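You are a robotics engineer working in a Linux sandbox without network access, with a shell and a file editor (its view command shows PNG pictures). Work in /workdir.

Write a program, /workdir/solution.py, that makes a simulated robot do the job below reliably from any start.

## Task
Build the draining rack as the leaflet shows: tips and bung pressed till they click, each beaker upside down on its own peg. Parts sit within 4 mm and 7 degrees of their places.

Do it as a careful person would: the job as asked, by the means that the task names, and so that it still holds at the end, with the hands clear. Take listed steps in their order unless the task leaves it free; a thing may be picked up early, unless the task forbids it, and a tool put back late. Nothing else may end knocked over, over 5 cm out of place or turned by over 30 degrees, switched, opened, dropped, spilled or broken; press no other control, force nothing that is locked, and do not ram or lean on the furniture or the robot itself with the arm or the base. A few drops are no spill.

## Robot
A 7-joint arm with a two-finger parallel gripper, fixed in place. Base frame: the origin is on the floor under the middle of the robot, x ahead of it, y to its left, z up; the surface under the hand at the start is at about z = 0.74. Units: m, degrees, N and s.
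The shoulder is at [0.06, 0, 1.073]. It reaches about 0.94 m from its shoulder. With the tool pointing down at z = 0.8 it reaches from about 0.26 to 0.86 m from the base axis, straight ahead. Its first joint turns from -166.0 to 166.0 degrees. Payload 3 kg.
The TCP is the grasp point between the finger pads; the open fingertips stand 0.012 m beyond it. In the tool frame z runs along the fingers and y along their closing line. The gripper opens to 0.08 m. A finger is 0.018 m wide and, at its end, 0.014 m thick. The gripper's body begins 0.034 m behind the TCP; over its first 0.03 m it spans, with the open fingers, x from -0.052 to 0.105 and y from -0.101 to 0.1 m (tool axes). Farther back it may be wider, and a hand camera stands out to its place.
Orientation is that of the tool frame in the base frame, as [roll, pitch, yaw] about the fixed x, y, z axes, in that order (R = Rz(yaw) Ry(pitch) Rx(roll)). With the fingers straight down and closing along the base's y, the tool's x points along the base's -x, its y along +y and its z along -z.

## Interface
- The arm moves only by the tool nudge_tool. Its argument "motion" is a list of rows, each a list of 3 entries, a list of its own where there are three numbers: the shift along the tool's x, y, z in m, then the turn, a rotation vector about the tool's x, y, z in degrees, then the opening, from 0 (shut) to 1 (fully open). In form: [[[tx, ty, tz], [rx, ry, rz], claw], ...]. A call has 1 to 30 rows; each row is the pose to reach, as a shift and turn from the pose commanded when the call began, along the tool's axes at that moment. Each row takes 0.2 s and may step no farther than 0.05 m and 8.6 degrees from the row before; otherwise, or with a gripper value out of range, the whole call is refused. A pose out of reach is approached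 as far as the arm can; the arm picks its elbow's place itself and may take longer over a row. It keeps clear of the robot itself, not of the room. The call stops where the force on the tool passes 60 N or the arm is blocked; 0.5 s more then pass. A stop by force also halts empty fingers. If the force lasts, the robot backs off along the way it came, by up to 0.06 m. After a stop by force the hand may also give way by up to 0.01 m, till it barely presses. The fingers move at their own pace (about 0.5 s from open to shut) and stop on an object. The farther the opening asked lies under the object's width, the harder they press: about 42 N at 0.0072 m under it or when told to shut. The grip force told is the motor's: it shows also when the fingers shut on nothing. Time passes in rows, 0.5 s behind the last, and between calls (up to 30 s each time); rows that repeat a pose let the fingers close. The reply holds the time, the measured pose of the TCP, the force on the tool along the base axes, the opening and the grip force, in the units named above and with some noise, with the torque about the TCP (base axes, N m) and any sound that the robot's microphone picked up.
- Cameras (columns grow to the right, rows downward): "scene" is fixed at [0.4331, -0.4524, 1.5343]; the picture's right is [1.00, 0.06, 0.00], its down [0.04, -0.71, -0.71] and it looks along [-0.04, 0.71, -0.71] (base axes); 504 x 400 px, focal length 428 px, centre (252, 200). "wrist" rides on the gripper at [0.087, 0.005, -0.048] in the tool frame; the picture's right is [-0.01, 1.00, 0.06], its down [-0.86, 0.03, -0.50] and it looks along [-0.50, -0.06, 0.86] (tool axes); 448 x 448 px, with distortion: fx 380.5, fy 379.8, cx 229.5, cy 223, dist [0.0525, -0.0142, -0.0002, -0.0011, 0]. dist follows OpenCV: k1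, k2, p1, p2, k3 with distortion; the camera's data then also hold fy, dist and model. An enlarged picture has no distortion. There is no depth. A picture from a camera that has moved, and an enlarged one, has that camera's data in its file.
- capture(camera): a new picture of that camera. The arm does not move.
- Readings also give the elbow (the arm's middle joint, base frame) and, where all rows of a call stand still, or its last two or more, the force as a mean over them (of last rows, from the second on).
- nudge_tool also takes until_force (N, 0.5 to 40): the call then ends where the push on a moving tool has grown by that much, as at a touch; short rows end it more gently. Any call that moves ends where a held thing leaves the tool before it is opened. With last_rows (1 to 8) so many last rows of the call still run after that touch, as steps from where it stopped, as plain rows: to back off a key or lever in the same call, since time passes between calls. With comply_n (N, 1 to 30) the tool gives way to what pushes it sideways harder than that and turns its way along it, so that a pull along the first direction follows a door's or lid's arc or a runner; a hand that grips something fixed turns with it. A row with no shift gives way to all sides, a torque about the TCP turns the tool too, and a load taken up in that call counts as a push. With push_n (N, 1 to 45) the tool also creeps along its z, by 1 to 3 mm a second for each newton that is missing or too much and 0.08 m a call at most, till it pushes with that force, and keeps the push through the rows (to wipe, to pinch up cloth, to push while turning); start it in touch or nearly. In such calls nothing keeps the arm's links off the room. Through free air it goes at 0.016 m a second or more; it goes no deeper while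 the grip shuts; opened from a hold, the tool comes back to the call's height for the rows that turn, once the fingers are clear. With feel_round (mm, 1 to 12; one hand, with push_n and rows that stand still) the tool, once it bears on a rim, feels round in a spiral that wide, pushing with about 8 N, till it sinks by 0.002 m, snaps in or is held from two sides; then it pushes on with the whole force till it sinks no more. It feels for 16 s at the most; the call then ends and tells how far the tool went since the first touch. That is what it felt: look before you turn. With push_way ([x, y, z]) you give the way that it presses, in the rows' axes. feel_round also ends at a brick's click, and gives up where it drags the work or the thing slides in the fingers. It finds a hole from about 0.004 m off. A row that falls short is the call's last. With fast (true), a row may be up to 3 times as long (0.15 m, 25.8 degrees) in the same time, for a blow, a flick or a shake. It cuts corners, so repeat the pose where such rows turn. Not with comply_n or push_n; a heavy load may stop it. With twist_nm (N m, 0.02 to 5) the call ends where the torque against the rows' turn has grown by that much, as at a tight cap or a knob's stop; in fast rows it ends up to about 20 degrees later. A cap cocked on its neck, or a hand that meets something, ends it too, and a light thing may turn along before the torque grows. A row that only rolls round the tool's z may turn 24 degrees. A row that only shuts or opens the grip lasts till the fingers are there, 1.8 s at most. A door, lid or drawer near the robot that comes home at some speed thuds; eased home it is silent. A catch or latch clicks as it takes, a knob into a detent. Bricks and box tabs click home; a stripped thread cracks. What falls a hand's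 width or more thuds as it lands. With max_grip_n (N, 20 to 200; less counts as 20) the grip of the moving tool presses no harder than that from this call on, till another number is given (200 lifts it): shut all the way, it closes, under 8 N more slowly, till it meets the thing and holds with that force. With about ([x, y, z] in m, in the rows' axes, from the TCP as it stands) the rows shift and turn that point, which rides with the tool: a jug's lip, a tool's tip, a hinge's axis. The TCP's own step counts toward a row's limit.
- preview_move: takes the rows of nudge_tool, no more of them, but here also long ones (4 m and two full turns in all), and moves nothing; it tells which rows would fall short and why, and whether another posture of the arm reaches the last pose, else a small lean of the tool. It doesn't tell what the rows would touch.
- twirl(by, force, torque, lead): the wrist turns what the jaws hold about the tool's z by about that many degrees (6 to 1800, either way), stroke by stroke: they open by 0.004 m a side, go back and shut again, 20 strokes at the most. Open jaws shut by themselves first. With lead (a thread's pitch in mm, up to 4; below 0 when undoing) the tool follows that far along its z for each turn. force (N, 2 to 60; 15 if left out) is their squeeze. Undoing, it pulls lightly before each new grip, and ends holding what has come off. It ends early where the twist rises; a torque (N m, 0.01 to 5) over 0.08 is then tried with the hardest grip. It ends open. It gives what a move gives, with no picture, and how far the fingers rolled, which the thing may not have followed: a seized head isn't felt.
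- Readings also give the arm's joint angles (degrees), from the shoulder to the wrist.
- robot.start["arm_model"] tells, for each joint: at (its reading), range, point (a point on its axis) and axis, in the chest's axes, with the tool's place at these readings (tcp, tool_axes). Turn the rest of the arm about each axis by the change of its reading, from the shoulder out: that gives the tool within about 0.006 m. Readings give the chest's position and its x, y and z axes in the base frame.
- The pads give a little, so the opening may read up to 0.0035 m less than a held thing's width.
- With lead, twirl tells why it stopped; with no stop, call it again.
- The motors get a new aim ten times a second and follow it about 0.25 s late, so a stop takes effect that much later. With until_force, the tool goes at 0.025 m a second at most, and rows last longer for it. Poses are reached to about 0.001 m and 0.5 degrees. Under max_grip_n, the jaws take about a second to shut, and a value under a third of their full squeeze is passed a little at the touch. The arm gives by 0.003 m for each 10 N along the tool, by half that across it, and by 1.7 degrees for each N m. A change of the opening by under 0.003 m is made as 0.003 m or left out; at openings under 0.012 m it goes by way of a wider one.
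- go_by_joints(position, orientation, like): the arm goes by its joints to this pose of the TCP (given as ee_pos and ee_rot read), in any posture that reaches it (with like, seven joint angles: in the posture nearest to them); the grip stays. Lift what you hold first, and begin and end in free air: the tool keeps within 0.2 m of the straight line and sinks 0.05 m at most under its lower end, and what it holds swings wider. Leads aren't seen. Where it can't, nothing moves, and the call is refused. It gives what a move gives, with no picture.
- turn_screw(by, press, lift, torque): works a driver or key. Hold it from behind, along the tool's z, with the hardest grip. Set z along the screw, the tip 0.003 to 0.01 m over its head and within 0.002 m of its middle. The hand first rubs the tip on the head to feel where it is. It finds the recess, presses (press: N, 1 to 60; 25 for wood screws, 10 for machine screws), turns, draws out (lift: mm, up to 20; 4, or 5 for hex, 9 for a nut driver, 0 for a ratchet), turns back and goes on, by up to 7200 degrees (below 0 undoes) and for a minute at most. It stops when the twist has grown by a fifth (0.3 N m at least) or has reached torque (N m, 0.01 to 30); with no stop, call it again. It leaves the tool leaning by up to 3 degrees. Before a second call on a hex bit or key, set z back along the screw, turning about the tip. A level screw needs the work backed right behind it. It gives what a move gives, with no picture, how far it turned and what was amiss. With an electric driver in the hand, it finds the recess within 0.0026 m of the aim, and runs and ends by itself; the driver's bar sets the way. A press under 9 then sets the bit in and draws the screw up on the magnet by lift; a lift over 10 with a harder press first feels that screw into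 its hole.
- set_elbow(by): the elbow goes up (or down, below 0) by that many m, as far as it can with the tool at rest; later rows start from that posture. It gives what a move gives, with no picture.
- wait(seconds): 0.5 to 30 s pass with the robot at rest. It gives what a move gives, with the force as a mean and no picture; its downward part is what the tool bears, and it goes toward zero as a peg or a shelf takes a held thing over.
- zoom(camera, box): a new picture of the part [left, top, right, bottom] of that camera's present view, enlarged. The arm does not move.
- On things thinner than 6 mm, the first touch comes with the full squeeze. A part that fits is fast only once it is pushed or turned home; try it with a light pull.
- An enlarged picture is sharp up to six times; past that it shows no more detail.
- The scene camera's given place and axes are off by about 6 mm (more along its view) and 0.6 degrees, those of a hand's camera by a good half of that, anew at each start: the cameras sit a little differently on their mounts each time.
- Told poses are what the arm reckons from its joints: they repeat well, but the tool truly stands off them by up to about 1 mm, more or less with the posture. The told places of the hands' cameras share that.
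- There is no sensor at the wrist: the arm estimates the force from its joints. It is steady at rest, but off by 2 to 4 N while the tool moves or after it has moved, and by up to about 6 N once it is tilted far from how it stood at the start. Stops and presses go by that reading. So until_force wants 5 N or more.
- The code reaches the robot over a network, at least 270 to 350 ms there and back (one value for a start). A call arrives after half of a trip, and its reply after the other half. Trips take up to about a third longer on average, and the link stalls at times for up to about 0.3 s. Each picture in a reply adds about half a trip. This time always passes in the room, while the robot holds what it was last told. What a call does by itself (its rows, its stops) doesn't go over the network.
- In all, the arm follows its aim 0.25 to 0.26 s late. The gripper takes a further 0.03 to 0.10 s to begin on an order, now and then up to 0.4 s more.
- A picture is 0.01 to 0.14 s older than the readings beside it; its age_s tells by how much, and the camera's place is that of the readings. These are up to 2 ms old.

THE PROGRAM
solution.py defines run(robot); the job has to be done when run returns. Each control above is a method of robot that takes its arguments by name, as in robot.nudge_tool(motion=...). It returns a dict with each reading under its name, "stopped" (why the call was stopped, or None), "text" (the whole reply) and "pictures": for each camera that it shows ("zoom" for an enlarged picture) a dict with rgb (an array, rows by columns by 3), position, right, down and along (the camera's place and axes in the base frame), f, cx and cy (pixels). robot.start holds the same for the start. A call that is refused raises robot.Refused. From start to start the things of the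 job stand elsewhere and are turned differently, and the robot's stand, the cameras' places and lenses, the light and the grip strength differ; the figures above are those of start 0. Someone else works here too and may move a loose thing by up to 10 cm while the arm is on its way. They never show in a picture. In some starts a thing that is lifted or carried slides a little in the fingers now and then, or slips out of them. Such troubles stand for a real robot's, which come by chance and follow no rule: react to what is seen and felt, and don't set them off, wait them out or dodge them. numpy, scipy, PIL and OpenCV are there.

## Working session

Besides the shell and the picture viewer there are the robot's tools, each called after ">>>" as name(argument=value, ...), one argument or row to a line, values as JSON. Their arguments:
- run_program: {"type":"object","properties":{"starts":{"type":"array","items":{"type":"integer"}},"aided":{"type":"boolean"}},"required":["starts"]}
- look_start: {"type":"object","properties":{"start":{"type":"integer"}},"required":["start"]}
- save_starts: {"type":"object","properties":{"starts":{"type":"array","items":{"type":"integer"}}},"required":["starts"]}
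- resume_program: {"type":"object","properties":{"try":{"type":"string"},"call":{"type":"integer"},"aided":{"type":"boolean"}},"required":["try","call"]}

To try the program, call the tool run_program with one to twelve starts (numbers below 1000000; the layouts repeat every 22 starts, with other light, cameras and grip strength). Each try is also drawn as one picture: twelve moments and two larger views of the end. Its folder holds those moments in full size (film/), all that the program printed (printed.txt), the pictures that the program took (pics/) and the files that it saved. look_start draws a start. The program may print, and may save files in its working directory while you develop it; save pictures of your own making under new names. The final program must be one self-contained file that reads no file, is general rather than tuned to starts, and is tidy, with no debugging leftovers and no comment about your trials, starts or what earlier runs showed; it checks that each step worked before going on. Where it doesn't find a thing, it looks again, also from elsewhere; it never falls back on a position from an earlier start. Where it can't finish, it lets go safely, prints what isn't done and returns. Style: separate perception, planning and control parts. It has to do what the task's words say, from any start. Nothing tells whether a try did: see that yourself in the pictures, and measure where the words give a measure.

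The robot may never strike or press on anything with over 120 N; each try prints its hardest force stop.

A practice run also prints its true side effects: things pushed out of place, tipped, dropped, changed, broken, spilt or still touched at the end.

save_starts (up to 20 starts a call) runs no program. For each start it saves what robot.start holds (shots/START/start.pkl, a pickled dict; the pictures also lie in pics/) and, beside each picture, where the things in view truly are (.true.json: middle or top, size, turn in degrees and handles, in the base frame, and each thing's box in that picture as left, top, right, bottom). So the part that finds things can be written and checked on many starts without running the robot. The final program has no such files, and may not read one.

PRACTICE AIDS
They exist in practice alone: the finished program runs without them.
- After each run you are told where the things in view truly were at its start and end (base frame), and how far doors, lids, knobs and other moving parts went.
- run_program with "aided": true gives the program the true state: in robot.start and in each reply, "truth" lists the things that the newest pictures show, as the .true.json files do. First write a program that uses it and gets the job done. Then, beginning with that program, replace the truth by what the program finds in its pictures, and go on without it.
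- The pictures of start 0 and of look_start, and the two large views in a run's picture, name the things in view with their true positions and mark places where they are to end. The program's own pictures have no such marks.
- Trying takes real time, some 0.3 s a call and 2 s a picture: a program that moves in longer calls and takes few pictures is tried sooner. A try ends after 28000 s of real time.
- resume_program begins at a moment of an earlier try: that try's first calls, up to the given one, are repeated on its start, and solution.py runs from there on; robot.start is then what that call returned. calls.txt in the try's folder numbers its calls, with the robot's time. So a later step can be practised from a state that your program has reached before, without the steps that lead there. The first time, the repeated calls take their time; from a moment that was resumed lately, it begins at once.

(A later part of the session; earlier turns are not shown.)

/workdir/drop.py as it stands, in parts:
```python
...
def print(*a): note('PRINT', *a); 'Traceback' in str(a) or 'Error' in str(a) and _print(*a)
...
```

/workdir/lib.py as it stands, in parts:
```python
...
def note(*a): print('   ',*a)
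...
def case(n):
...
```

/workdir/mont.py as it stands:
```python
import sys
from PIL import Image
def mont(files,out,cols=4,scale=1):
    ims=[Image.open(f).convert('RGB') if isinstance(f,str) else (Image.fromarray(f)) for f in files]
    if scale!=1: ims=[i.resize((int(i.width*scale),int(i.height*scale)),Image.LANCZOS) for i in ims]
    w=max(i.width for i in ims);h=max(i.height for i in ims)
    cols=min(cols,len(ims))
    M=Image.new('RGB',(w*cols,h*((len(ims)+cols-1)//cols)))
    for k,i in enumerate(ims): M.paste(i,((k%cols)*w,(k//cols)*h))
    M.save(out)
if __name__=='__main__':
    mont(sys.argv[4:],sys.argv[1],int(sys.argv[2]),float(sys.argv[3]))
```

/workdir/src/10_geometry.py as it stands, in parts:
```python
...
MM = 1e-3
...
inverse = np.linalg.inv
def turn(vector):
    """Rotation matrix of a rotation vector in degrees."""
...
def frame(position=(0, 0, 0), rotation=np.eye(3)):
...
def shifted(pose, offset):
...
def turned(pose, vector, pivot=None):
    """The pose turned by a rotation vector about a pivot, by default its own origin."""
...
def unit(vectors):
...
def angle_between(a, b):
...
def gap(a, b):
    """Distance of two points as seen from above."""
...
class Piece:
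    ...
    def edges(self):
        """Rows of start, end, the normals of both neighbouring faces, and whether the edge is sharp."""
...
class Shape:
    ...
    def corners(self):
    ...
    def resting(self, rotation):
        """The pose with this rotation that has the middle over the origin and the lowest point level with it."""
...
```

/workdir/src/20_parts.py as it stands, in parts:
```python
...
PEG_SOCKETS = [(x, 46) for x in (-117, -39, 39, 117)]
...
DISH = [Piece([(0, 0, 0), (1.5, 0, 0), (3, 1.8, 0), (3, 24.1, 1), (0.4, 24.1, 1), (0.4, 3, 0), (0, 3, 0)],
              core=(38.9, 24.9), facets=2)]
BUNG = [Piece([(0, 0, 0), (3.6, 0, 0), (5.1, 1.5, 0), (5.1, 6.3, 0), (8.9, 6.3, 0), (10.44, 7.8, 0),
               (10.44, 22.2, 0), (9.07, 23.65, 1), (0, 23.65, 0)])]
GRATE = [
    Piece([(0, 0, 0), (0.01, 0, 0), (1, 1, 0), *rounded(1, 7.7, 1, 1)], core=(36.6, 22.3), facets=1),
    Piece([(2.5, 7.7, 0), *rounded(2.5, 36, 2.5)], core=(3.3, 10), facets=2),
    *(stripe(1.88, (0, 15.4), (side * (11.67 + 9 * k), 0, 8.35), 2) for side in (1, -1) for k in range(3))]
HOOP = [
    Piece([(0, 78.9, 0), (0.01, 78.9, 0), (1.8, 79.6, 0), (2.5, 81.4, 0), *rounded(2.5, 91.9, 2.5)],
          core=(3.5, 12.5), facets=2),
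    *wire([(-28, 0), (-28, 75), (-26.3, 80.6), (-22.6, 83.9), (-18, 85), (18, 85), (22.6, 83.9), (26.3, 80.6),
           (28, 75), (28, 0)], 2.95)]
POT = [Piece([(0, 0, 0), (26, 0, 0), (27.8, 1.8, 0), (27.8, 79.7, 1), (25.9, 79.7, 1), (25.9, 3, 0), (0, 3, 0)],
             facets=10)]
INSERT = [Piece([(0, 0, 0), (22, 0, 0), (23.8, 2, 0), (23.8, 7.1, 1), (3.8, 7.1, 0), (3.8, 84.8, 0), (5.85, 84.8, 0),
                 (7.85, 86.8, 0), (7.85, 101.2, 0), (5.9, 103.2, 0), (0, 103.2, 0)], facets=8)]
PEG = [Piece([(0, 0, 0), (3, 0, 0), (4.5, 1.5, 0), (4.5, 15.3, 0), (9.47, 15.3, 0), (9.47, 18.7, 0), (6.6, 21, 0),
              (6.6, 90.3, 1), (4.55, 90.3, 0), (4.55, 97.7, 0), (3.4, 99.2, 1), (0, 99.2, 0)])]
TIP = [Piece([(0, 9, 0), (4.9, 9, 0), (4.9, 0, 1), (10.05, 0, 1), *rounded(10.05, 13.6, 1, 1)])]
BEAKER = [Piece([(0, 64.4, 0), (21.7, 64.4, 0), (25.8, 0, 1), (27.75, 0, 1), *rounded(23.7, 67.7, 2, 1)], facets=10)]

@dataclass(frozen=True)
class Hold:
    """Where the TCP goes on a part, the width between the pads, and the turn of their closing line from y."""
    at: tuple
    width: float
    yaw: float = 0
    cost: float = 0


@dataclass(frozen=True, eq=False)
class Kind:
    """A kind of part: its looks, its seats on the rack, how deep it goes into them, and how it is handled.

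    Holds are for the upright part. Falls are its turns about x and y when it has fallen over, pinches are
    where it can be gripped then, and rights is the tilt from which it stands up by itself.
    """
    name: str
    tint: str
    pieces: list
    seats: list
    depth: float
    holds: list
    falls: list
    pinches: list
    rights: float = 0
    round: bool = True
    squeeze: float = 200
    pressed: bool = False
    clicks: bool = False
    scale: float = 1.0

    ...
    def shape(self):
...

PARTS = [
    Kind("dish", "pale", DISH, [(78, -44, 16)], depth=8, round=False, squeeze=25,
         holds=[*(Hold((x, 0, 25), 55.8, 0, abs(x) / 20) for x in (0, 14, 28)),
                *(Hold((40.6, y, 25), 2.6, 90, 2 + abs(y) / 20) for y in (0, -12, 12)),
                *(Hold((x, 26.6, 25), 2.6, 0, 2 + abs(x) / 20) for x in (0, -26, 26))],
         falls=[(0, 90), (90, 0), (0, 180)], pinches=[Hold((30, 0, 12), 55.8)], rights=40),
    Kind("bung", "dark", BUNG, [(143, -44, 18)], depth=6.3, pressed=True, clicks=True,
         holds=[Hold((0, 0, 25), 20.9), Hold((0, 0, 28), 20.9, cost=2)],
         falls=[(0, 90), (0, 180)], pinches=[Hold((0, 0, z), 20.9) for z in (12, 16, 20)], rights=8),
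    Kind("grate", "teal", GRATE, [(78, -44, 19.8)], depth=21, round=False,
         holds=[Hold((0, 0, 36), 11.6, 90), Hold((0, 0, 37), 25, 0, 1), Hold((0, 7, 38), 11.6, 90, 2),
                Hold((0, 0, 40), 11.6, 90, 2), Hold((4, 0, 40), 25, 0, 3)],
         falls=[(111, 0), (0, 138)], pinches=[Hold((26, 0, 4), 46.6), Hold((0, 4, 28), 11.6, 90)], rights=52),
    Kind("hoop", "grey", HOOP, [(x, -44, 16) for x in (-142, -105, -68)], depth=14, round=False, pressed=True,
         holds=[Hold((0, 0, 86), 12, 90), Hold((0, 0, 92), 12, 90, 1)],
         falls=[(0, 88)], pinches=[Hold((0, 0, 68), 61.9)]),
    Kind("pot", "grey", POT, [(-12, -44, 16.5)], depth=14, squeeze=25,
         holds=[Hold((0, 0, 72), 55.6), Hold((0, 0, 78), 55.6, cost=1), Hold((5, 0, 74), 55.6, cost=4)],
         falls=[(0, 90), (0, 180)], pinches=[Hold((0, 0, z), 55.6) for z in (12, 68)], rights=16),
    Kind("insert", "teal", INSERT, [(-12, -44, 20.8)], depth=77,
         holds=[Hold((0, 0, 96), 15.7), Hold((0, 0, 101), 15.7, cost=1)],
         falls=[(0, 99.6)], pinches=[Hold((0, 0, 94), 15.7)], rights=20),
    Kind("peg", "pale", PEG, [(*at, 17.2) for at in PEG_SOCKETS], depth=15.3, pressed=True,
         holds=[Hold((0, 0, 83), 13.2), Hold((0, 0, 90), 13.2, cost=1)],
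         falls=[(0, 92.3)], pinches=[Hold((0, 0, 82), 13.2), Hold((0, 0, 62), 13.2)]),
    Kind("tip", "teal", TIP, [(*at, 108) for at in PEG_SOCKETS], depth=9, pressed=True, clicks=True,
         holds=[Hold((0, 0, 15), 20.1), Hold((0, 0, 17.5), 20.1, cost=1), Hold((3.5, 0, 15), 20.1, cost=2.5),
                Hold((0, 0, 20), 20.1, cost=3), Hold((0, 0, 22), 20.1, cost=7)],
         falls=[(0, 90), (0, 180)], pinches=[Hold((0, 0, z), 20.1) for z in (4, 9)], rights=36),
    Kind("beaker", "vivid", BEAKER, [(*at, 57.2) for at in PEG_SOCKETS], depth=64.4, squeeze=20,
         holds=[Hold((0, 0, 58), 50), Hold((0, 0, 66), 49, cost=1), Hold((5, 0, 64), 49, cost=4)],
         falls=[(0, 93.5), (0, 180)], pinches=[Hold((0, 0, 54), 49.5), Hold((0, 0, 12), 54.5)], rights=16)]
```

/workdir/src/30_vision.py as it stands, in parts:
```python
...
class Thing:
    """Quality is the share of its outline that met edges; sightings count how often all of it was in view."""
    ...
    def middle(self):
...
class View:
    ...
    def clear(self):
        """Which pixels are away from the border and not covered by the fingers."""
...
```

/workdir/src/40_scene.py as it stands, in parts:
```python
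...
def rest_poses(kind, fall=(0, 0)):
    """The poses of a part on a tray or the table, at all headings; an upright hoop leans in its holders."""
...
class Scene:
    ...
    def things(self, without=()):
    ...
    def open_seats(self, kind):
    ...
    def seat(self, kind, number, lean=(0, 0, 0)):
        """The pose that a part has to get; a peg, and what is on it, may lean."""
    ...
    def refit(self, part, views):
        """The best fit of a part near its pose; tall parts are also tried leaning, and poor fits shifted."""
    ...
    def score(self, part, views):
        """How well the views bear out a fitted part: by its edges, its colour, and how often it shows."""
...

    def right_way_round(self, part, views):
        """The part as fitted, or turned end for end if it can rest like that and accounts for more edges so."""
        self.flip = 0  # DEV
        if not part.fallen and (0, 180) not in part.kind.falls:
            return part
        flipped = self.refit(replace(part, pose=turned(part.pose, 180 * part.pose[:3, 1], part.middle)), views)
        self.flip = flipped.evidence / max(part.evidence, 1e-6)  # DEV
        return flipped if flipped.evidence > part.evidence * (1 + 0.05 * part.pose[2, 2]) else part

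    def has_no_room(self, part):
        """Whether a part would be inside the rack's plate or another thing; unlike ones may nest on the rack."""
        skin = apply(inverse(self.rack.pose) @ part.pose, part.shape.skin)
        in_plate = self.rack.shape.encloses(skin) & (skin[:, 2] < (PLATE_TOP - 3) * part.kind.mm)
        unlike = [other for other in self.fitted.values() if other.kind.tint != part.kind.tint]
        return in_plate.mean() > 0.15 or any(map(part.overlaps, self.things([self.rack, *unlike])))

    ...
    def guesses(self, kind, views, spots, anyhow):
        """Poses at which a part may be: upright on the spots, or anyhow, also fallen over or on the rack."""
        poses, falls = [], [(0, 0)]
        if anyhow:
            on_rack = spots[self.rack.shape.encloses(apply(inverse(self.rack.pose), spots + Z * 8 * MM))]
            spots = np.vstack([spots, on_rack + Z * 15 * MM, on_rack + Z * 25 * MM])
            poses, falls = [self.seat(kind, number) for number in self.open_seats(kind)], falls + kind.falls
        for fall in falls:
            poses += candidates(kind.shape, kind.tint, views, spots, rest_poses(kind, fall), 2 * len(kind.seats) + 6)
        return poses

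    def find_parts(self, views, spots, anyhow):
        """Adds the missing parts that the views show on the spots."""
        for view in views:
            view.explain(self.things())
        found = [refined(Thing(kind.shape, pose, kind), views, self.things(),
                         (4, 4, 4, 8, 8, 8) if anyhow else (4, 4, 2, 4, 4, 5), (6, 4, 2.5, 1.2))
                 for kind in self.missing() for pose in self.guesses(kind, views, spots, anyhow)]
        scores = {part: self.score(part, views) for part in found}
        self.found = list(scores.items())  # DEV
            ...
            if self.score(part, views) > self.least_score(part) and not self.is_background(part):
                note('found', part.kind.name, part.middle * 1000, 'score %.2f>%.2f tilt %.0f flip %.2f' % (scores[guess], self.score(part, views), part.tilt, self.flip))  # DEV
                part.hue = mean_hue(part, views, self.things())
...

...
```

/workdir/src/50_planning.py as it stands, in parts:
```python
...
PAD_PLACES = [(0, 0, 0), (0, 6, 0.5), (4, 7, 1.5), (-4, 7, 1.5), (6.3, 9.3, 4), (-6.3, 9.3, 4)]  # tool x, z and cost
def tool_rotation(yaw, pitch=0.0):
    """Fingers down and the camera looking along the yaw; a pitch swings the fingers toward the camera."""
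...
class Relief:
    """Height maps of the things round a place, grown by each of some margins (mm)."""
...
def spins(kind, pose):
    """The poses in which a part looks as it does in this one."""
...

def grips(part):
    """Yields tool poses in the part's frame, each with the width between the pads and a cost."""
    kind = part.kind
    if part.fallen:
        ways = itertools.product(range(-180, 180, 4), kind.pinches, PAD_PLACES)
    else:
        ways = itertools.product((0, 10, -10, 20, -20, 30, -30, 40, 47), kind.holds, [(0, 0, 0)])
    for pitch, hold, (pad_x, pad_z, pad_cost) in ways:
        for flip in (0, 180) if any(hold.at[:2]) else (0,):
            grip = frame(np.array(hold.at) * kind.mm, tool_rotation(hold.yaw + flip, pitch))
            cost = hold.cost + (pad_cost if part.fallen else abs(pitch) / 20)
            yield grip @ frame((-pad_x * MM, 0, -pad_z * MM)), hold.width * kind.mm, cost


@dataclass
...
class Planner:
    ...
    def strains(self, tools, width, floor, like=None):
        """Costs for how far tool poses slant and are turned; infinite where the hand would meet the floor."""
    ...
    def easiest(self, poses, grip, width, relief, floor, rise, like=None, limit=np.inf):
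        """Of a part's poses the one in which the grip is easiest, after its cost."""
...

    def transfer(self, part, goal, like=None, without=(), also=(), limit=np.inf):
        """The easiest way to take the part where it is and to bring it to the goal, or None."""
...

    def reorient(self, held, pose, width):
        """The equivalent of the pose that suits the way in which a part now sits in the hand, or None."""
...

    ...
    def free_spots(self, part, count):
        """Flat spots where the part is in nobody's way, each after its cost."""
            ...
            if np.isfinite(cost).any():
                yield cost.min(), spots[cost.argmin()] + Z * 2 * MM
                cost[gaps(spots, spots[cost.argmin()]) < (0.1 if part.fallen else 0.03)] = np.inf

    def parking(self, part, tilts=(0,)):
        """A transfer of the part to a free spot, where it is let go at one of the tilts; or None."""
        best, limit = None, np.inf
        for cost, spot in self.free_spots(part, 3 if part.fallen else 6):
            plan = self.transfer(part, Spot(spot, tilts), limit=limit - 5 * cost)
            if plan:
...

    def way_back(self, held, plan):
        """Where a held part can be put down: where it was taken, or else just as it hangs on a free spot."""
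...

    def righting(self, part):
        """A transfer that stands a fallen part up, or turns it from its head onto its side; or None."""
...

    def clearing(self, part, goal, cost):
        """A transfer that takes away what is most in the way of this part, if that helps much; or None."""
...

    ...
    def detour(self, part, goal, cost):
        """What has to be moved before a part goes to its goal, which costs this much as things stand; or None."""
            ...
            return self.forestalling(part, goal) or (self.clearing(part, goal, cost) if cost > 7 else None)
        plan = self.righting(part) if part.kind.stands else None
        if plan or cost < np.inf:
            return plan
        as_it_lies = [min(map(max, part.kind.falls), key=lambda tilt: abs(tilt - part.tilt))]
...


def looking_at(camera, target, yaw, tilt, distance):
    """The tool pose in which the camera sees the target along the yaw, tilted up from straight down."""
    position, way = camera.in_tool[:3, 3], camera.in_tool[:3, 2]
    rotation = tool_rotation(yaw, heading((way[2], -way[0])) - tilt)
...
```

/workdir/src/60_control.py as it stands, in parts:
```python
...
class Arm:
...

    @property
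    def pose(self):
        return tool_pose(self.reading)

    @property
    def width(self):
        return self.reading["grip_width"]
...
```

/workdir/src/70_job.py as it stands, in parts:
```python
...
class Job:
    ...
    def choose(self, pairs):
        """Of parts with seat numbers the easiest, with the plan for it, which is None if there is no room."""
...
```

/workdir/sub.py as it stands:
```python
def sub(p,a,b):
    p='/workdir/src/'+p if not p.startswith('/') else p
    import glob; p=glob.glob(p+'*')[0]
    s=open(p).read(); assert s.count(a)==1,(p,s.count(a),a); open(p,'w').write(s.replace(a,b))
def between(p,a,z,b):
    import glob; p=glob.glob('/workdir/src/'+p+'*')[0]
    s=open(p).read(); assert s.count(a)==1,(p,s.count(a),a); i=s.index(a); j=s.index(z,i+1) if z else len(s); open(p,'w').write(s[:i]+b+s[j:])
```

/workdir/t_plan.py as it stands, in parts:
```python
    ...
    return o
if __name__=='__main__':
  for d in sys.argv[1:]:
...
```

View /tmp/s.png

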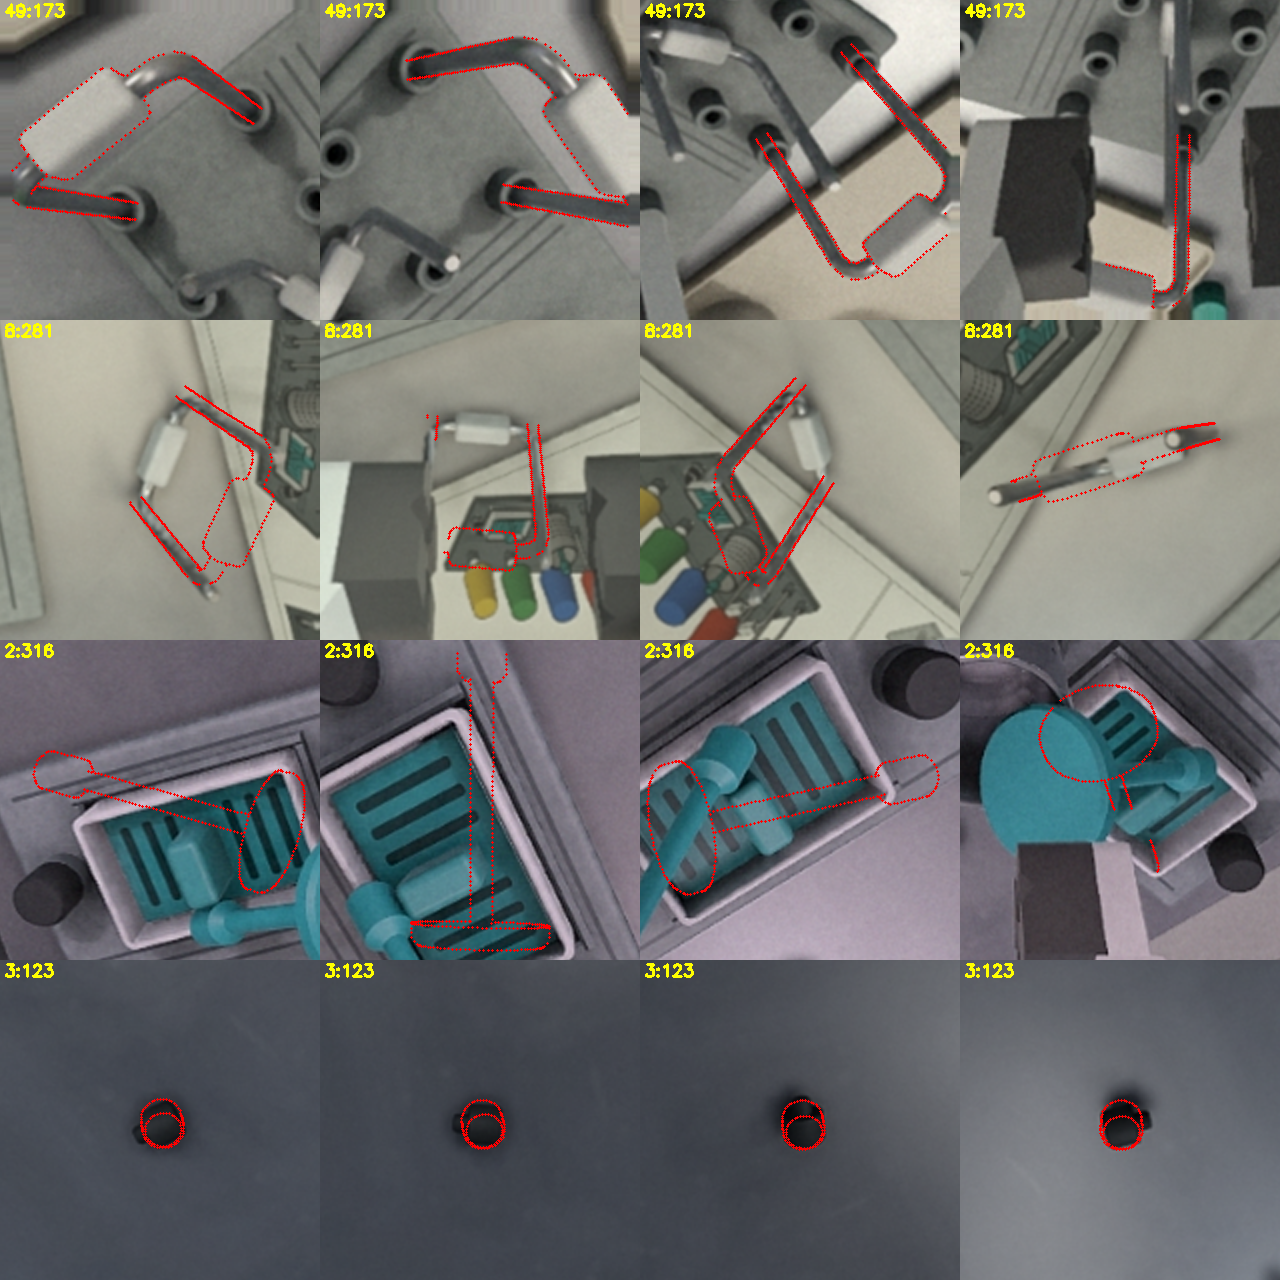

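```bash
cd /workdir && cat > /tmp/e5.py <<'E'
from sub import *
# parts
sub('20','''    """Where the TCP goes on a part, the width between the pads, and the turn of their closing line from y."""
    at: tuple
    width: float
    yaw: float = 0
    cost: float = 0
''','''    """Where the TCP goes on a part, the width between the pads, and the turn of their closing line from y.

    In an endwise hold they close along z instead.
    """
    at: tuple
    width: float
    yaw: float = 0
    cost: float = 0
    endwise: bool = False
''')
between('20','PARTS = [',None,'''PARTS = [
    Kind("dish", "pale", DISH, [(78, -44, 16)], depth=8, round=False, squeeze=25,
         holds=[*(Hold((x, 0, 25), 55.8, 0, abs(x) / 20) for x in (0, 14, 28)),
                *(Hold((40.6, y, 25), 2.6, 90, 2 + abs(y) / 20) for y in (0, -12, 12)),
                *(Hold((x, 26.6, 25), 2.6, 0, 2 + abs(x) / 20) for x in (0, -26, 26))],
         falls=[(0, 90), (90, 0), (0, 180)], rights=40,
         pinches=[Hold((30, 0, 12), 55.8), Hold((0, 0, 12), 55.8), Hold((40.6, 17, 18), 2.6, 90, 2),
                  Hold((40.6, -17, 18), 2.6, 90, 2)]),
    Kind("bung", "dark", BUNG, [(143, -44, 18)], depth=6.3, pressed=True, clicks=True,
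         holds=[Hold((0, 0, 25), 20.9), Hold((0, 0, 28), 20.9, cost=2)],
         falls=[(0, 90), (0, 180)], rights=3,
         pinches=[*(Hold((0, 0, z), 20.9) for z in (12, 16, 20)), Hold((0, 0, 11.8), 23.65, cost=1, endwise=True)]),
    Kind("grate", "teal", GRATE, [(78, -44, 19.8)], depth=21, round=False,
         holds=[Hold((0, 0, 36), 11.6, 90), Hold((0, 0, 37), 25, 0, 1), Hold((0, 7, 38), 11.6, 90, 2),
                Hold((0, 0, 40), 11.6, 90, 2), Hold((4, 0, 40), 25, 0, 3)],
         falls=[(111, 0), (0, 138)], rights=52,
         pinches=[Hold((26, 0, 4), 46.6), Hold((0, 0, 4), 46.6), Hold((0, 4, 28), 11.6, 90)]),
    Kind("hoop", "grey", HOOP, [(x, -44, 16) for x in (-142, -105, -68)], depth=14, round=False, pressed=True,
         holds=[Hold((0, 0, 86), 12, 90), Hold((0, 0, 92), 12, 90, 1), Hold((0, 0, 72), 61.9, 0, 6)],
         falls=[(0, 88), (0, 180)],
         pinches=[*(Hold((0, 0, z), 61.9) for z in (68, 40, 12)), *(Hold((0, 28, z), 5.9, cost=3) for z in (62, 14)),
                  Hold((0, 0, 85.4), 13, cost=2, endwise=True)]),
    Kind("pot", "grey", POT, [(-12, -44, 16.5)], depth=14, squeeze=25,
         holds=[Hold((0, 0, 72), 55.6), Hold((0, 0, 78), 55.6, cost=1), Hold((5, 0, 74), 55.6, cost=4)],
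         falls=[(0, 90), (0, 180)], rights=16, pinches=[Hold((0, 0, z), 55.6) for z in (12, 40, 68)]),
    Kind("insert", "teal", INSERT, [(-12, -44, 20.8)], depth=77,
         holds=[Hold((0, 0, 96), 15.7), Hold((0, 0, 101), 15.7, cost=1)],
         falls=[(0, 99.6)], rights=20,
         pinches=[Hold((0, 0, 94), 15.7), *(Hold((0, 0, z), 7.6, cost=1) for z in (66, 44, 22)),
                  Hold((18, 0, 3.55), 7.1, cost=2, endwise=True)]),
    Kind("peg", "pale", PEG, [(*at, 17.2) for at in PEG_SOCKETS], depth=15.3, pressed=True,
         holds=[Hold((0, 0, 83), 13.2), Hold((0, 0, 90), 13.2, cost=1)],
         falls=[(0, 92.3)], pinches=[*(Hold((0, 0, z), 13.2) for z in (82, 62, 36)), Hold((0, 0, 17), 18.9, cost=3)]),
    Kind("tip", "teal", TIP, [(*at, 108) for at in PEG_SOCKETS], depth=9, pressed=True, clicks=True,
         holds=[Hold((0, 0, 15), 20.1), Hold((0, 0, 17.5), 20.1, cost=1), Hold((3.5, 0, 15), 20.1, cost=2.5),
                Hold((0, 0, 20), 20.1, cost=3), Hold((0, 0, 22), 20.1, cost=7)],
         falls=[(0, 90), (0, 180)], rights=36,
         pinches=[*(Hold((0, 0, z), 20.1) for z in (4, 9)), Hold((7, 0, 6.8), 13.6, cost=1, endwise=True)]),
    Kind("beaker", "vivid", BEAKER, [(*at, 57.2) for at in PEG_SOCKETS], depth=64.4, squeeze=20,
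         holds=[Hold((0, 0, 58), 50), Hold((0, 0, 66), 49, cost=1), Hold((5, 0, 64), 49, cost=4)],
         falls=[(0, 93.5), (0, 180)], rights=16,
         pinches=[Hold((0, 0, 54), 49.5), Hold((0, 0, 33), 52), Hold((0, 0, 12), 54.5),
                  Hold((20, 0, 33.85), 67.7, cost=2, endwise=True)])]
''')
sub('20','''    @property
    def wobbles(self):''','''    @property
    def small(self):
        return self.shape.radius < 25 * MM

    @property
    def wobbles(self):''')
# perception
between('40','''    def right_way_round(self''','''    def has_no_room''','''    def right_way_round(self, part, views):
        """The part as fitted, or turned in a way in which it can rest and accounts for more edges."""
        kind, poses = part.kind, []
        if part.fallen or (0, 180) in kind.falls:
            poses.append(turned(part.pose, 180 * part.pose[:3, 1], part.middle))
        if kind.small and (part.fallen or part.quality < 0.6):
            foot = np.r_[part.middle[:2], max(part.corners[:, 2].min() - 2 * MM, self.level)]
            poses += [shifted(rest, foot) for fall in [(0, 0), *kind.falls] for rest in rest_poses(kind, fall)[::2]]
        fits = [part] + [self.refit(replace(part, pose=pose), views) for pose in poses]
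        return max(fits, key=lambda thing: thing.evidence * (1 + 0.025 * thing.pose[2, 2]))

''')
sub('40',""" tilt %.0f flip %.2f' % (scores[guess], self.score(part, views), part.tilt, self.flip))""",""" tilt %.0f' % (scores[guess], self.score(part, views), part.tilt))""")
sub('40','''            poses, falls = [self.seat(kind, number) for number in self.open_seats(kind)], falls + kind.falls
''','''            seated = [Thing(kind.shape, self.seat(kind, number), kind) for number in self.open_seats(kind)]
            poses, falls = [self.refit(part, views).pose for part in seated], falls + kind.falls
''')
# planning
between('50','''def grips(part):''','''

@dataclass
class Seat''','''def grips(part):
    """Yields tool poses in the part's frame, each with the width between the pads and a cost."""
    kind = part.kind
    for hold in kind.pinches if part.fallen else kind.holds:
        if part.fallen:
            ways = itertools.product((-90, 90) if hold.endwise and kind.round else range(-180, 180, 4), PAD_PLACES)
        else:
            ways = [(pitch, (0, 0, abs(pitch) / 20)) for pitch in (0, 10, -10, 20, -20, 30, -30, 40, 47)]
        place = frame(np.array(hold.at) * kind.mm, turn(X * 90 * hold.endwise))
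        for pitch, (pad_x, pad_z, cost) in ways:
            for flip in (0, 180) if any(hold.at[:2]) or hold.endwise else (0,):
                grip = place @ frame(rotation=tool_rotation(hold.yaw + flip, pitch))
                yield grip @ frame((-pad_x * MM, 0, -pad_z * MM)), hold.width * kind.mm, hold.cost + cost
''')
between('50','''@dataclass
class Spot:''','''@dataclass
class Transfer''','''@dataclass
class Spot:
    """A flat goal, where a part may head any way, tilted about the closing line; the first tilt is best."""
    place: np.ndarray
    tilts: list = (0,)

    @cached_property
    def headings(self):
        return np.array([frame(self.place, turn(Z * yaw)) for yaw in range(0, 360, 15)])

    def poses(self, kind, grip):
        for tilt in self.tilts if abs(grip[2, 1]) < 0.5 else ():
            for sign in (1, -1) if tilt else (1,):
                rest = kind.shape.resting(turn(sign * tilt * grip[:3, 1]))
                yield abs(tilt - self.tilts[0]) / 8, self.headings @ rest


class Bed(Spot):
    """A flat goal, where a part lies on its side."""

    def poses(self, kind, grip):
        approach = unit(grip[:3, 2] * (1, 1, 0))
        for fall in (np.array([*fall, 0]) for fall in kind.falls if max(fall) < 180):
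            axis = np.cross(Z, approach)
            axis = axis if kind.round else np.sign(np.round(axis @ fall)) * unit(fall)
            if axis @ axis > 0.5:
                yield 0, self.headings @ kind.shape.resting(turn(max(fall) * axis))


''')
between('50','''    def transfer(self, part''','''    def reorient''','''    def transfer(self, part, goal, like=None, without=(), also=(), limit=np.inf, origin=None):
        """The easiest way to take the part where it is, or else at an origin, and bring it to the goal; or None."""
        others = [*self.scene.things([part, *without]), *also]
        there = Relief(others, 0, goal.place)
        if origin:
            here, floor = Relief(others, 0, origin.place), origin.place[2]
        else:
            here, floor = Relief(others + [part] * part.fallen, 0, part.middle), part.corners[:, 2].min()
        options, best, as_it_is = [], None, [(0, spins(part.kind, part.pose))]
        for grip, width, cost in grips(part):
            for _, starts in origin.poses(part.kind, grip) if origin else as_it_is:
                least = cost + self.strains(starts @ grip, width, floor, like).min()
                for extra, ends in goal.poses(part.kind, grip) if least < limit else ():
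                    strain = self.strains(ends @ grip, width, goal.place[2]).min()
                    options.append((least + extra + strain, cost + extra, grip, width, starts, ends))
        for least, cost, grip, width, starts, ends in sorted(options, key=lambda option: option[0]):
            if least >= limit:
                break
            taking, start = self.easiest(starts, grip, width, here, floor, 0.13, like, limit - cost)
            if start is None:
                continue
            setting, end = self.easiest(ends, grip, width, there, goal.place[2], 0.1, None, limit - cost - taking)
            if end is not None:
                taken = replace(part, pose=start) if origin else part
                limit, spin = cost + taking + setting, inverse(taken.pose) @ start
                best = Transfer(taken, goal, spin @ grip, width, end @ inverse(spin), limit)
        return best

    def cheapest(self, part, ways, limit=np.inf):
        """The easiest transfer by one of the ways, each an extra cost, an origin and a goal; or None."""
        best = None
        for extra, origin, goal in ways:
            if plan := self.transfer(part, goal, limit=limit - extra, origin=origin):
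                best, limit = plan, plan.cost + extra
        return best

''')
sub('50','''                yield cost.min(), spots''','''                yield 5 * cost.min(), spots''')
sub('50','''(0.1 if part.fallen else 0.03)]''','''(0.07 if part.fallen else 0.03)]''')
between('50','''    def parking(self''','''    def way_back''','''    def parking(self, part, tilts=(0,)):
        """A transfer of the part to a free spot, where it is let go at one of the tilts; or None."""
        return self.cheapest(part, [(cost, None, Spot(spot, tilts)) for cost, spot in self.free_spots(part, 6)])

''')
between('50','''    def righting(self''','''    def clearing''','''    def uprights(self, part, spot):
        """Goals at which a fallen part is upright again: an open seat if it can't stand, else the spot.

        The bung is too low to be stood up on the table by the slanting hand, so it goes on top of a beaker.
        """
        kind, scene = part.kind, self.scene
        if not kind.stands:
            return [Seat(scene.seat(kind, number)) for number in scene.open_seats(kind)]
        tops = [other.top for other in scene.loose if other.kind.name == "beaker" and other.tilt < 4]
        return [Spot(place, np.linspace(0, kind.rights, 4)) for place in (tops if kind.name == "bung" else [spot])]

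    def righting(self, part):
        """A transfer that stands a fallen part up, or None."""
        spots = self.free_spots(part, 1 if part.kind.name == "bung" else 4)
        return self.cheapest(part, [(cost, None, goal) for cost, spot in spots for goal in self.uprights(part, spot)])

    def laying_out(self, part, limit):
        """A transfer toward laying a fallen part where it can be righted for less than the limit, or None."""
        spots = [spot for _, spot in self.free_spots(part, 8)]
        onward = self.cheapest(part, [(0, Bed(spot), goal) for spot in spots for goal in self.uprights(part, spot)], limit)
        note('onward', onward and (round(onward.cost, 1), onward.part.middle * 1000))  # DEV
        if not onward:
            return None
        bed = Bed(min(spots, key=lambda spot: gap(spot, onward.part.middle)))
        plan = self.cheapest(part, [(0, None, Seat(onward.part.pose)), (6, None, bed)])
        if not plan and part.tilt > 150 and part.kind.round:
            plan = self.parking(part, (102, 114))
        return plan if plan or limit < np.inf else self.clearing(part, bed, np.inf)

''')
between('50','''        plan = self.righting(part) if part.kind.stands''','''

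def looking_at''','''        plan = self.righting(part) if part.kind.stands else None
        return self.laying_out(part, 0.8 * (plan.cost if plan else cost) - 1) or plan
''')
E
python3 /tmp/e5.py
cat > t_case.py <<'E'
from lib import *
import lib
log=[]; lib.note=lambda *a: log.append('~%s'%(a[1][0] if a[1] else '-')) if a[0]=='onward' else None
def settle(plan,sc):
    p=plan.part; p.pose=plan.end.copy(); sh=p.shape
    base=plan.goal.place[2] if isinstance(plan.goal,Spot) else p.corners[:,2].min()
    tilt=min([0]+[max(f) for f in p.kind.falls],key=lambda t:abs(t-p.tilt)*(0.6 if t==0 else 1))
    R=turn(unit(np.cross(Z,p.pose[:3,2]))*(tilt-p.tilt))@p.pose[:3,:3]
    p.pose=shifted(sh.resting(R),np.r_[p.middle[:2],base])
def chain(sc,p,pl):
    job=Job.__new__(Job); job.scene,job.planner=sc,pl
    for step in range(6):
        pairs=[(q,n) for q,n in sc.pairs(p.kind) if q is p] or [(p,sc.open_seats(p.kind)[0])]
        part,number,plan=job.choose(pairs)
        det=pl.detour(p,Seat(sc.seat(p.kind,number)),plan.cost if plan else np.inf)
        sl=lambda pl_:'%.0f/%.0f'%tuple(angle_between((q@pl_.grip)[:3,2],-Z) for q in (pl_.part.pose,pl_.end))
        if det:
            log.append('%s>%s%s c%.0f s%s'%('' if det.part is p else det.part.kind.name,type(det.goal).__name__.replace('Seat','Lay'),np.int32(det.end[:2,3]*100),det.cost,sl(det))); settle(det,sc)
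        else:
            log.append('SEAT c%.0f s%s'%(plan.cost,sl(plan)) if plan else 'NOROOM'); return
if __name__=='__main__':
  for n in map(int,sys.argv[1:]):
    r,sc,p,pl,call=case(n); t=time.time(); tilt=p.tilt; log.clear(); chain(sc,p,pl)
    print(n,p.kind.name,'t%.0f'%tilt,*log,'%.0fs'%(time.time()-t),flush=True)
E
(timeout 560 python3 t_case.py 1 13 23 44 28 34 35 39 33 8 2 25 46 14 29 40 45 > /tmp/c1.txt 2>&1 &  timeout 560 python3 t_case.py 10 17 24 43 4 16 19 7 21 26 31 48 50 > /tmp/c2.txt 2>&1; wait); cat /tmp/c1.txt /tmp/c2.txt
```

```text
1 tip t88 ~7.7 NOROOM 8s
13 tip t89 ~7.7 >Lay[ 64 -44] c12 s30/0 ~- >Spot[ 64 -44] c10 s14/40 SEAT c1 s0/0 15s
23 tip t90 ~7.6 >Lay[ 55 -49] c8 s0/0 ~- >Spot[ 54 -49] c10 s14/40 SEAT c1 s0/0 20s
44 tip t177 ~8.2 NOROOM 11s
28 beaker t95 ~5.6 NOROOM 14s
34 beaker t93 ~5.7 >Lay[ 76 -19] c5 s11/3 ~5.7 >Lay[62 -3] c5 s3/3 ~5.7 >Lay[62 -3] c5 s3/3 ~5.7 >Lay[62 -3] c5 s3/3 ~5.7 >Lay[62 -3] c5 s3/3 ~5.7 >Lay[62 -3] c5 s3/3 85s
35 beaker t95 ~5.7 NOROOM 14s
39 beaker t106 ~5.7 NOROOM 19s
33 insert t90 ~7.8 >Lay[ 76 -21] c9 s0/10 ~- >Spot[ 76 -17] c10 s36/51 SEAT c1 s0/0 38s
8 pot t90 ~5.0 NOROOM 15s
2 dish t163 ~5.2 NOROOM 14s
25 hoop t16 NOROOM 0s
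46 grate t138 ~8.8 >Bed[-4 72] c2 s2/2 ~8.8 >Bed[-4 72] c2 s2/2 ~8.8 >Bed[-4 72] c2 s2/2 ~8.8 >Bed[-4 72] c2 s2/2 ~8.8 >Bed[-4 72] c2 s2/2 ~8.8 >Bed[-4 72] c2 s2/2 109s
10 peg t93 ~8.8 NOROOM 15s
17 peg t91 ~9.8 NOROOM 14s
24 peg t93 ~8.9 NOROOM 19s
43 peg t93 ~9.7 NOROOM 40s
4 hoop t88 ~12.6 >Bed[83  5] c13 s7/3 ~- SEAT c15 s16/72 53s
16 hoop t89 ~12.9 >Bed[ 42 -67] c13 s15/3 ~12.9 >Bed[ 52 -70] c7 s4/4 ~- SEAT c15 s16/72 79s
19 hoop t87 ~11.3 >Bed[ 64 -50] c11 s4/3 ~11.3 >Bed[ 63 -51] c7 s0/0 ~- SEAT c14 s16/72 35s
7 peg t92 ~9.7 >Bed[61  3] c6 s0/0 ~- SEAT c12 s36/56 17s
21 peg t87 ~9.4 insert>Spot[ 59 -43] c0 s0/0 ~- SEAT c10 s43/44 85s
```

```bash
cd /workdir && ls && wc -l src/* && ls runs | tail -30
```

```text
build.py
cal0.py
cal4.pkl
cals.pkl
cals2.pkl
cases.pkl
cases.py
col0.py
drop.py
ev.py
finals.py
hands.py
kin0.py
leaf0.py
leaf1.py
lg.sh
lib.py
meas2.py
meas_base.py
meas_parts.py
mont.py
nw.py
pics
pr_head.py
presses.py
probe_lib.py
runs
shapes0.py
shots
show.py
solution.py
src
src_013
src_014
src_020
start0
sub.py
t47.py
t_bump.py
t_cal.py
t_case.py
t_det.py
t_fall.py
t_false.py
t_feat.py
t_h.py
t_hold.py
t_hold2.py
t_hold3.py
t_leaf.py
t_leaf2.py
t_leaf3.py
t_map.py
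t_near.py
t_plan.py
t_rack.py
t_rng.py
t_room.py
t_scene.py
t_sur.py
t_sur2.py
touches.py
vc.py
vis0.py
vp.py
   219 src/10_geometry.py
   167 src/20_parts.py
   427 src/30_vision.py
   352 src/40_scene.py
   437 src/50_planning.py
   107 src/60_control.py
   461 src/70_job.py
    74 src/90_dev.py
  2244 total
016_start29
017_start29
018_start33
019_start33
020_start36
020_start44
020_start45
020_start47
020_start48
020_start49
020_start50
020_start51
020_start52
020_start53
020_start55
020_start56
021_start49
022_start49
023_start0
023_start1
023_start10
023_start2
023_start3
023_start4
023_start49
023_start5
023_start6
023_start7
023_start8
023_start9
```

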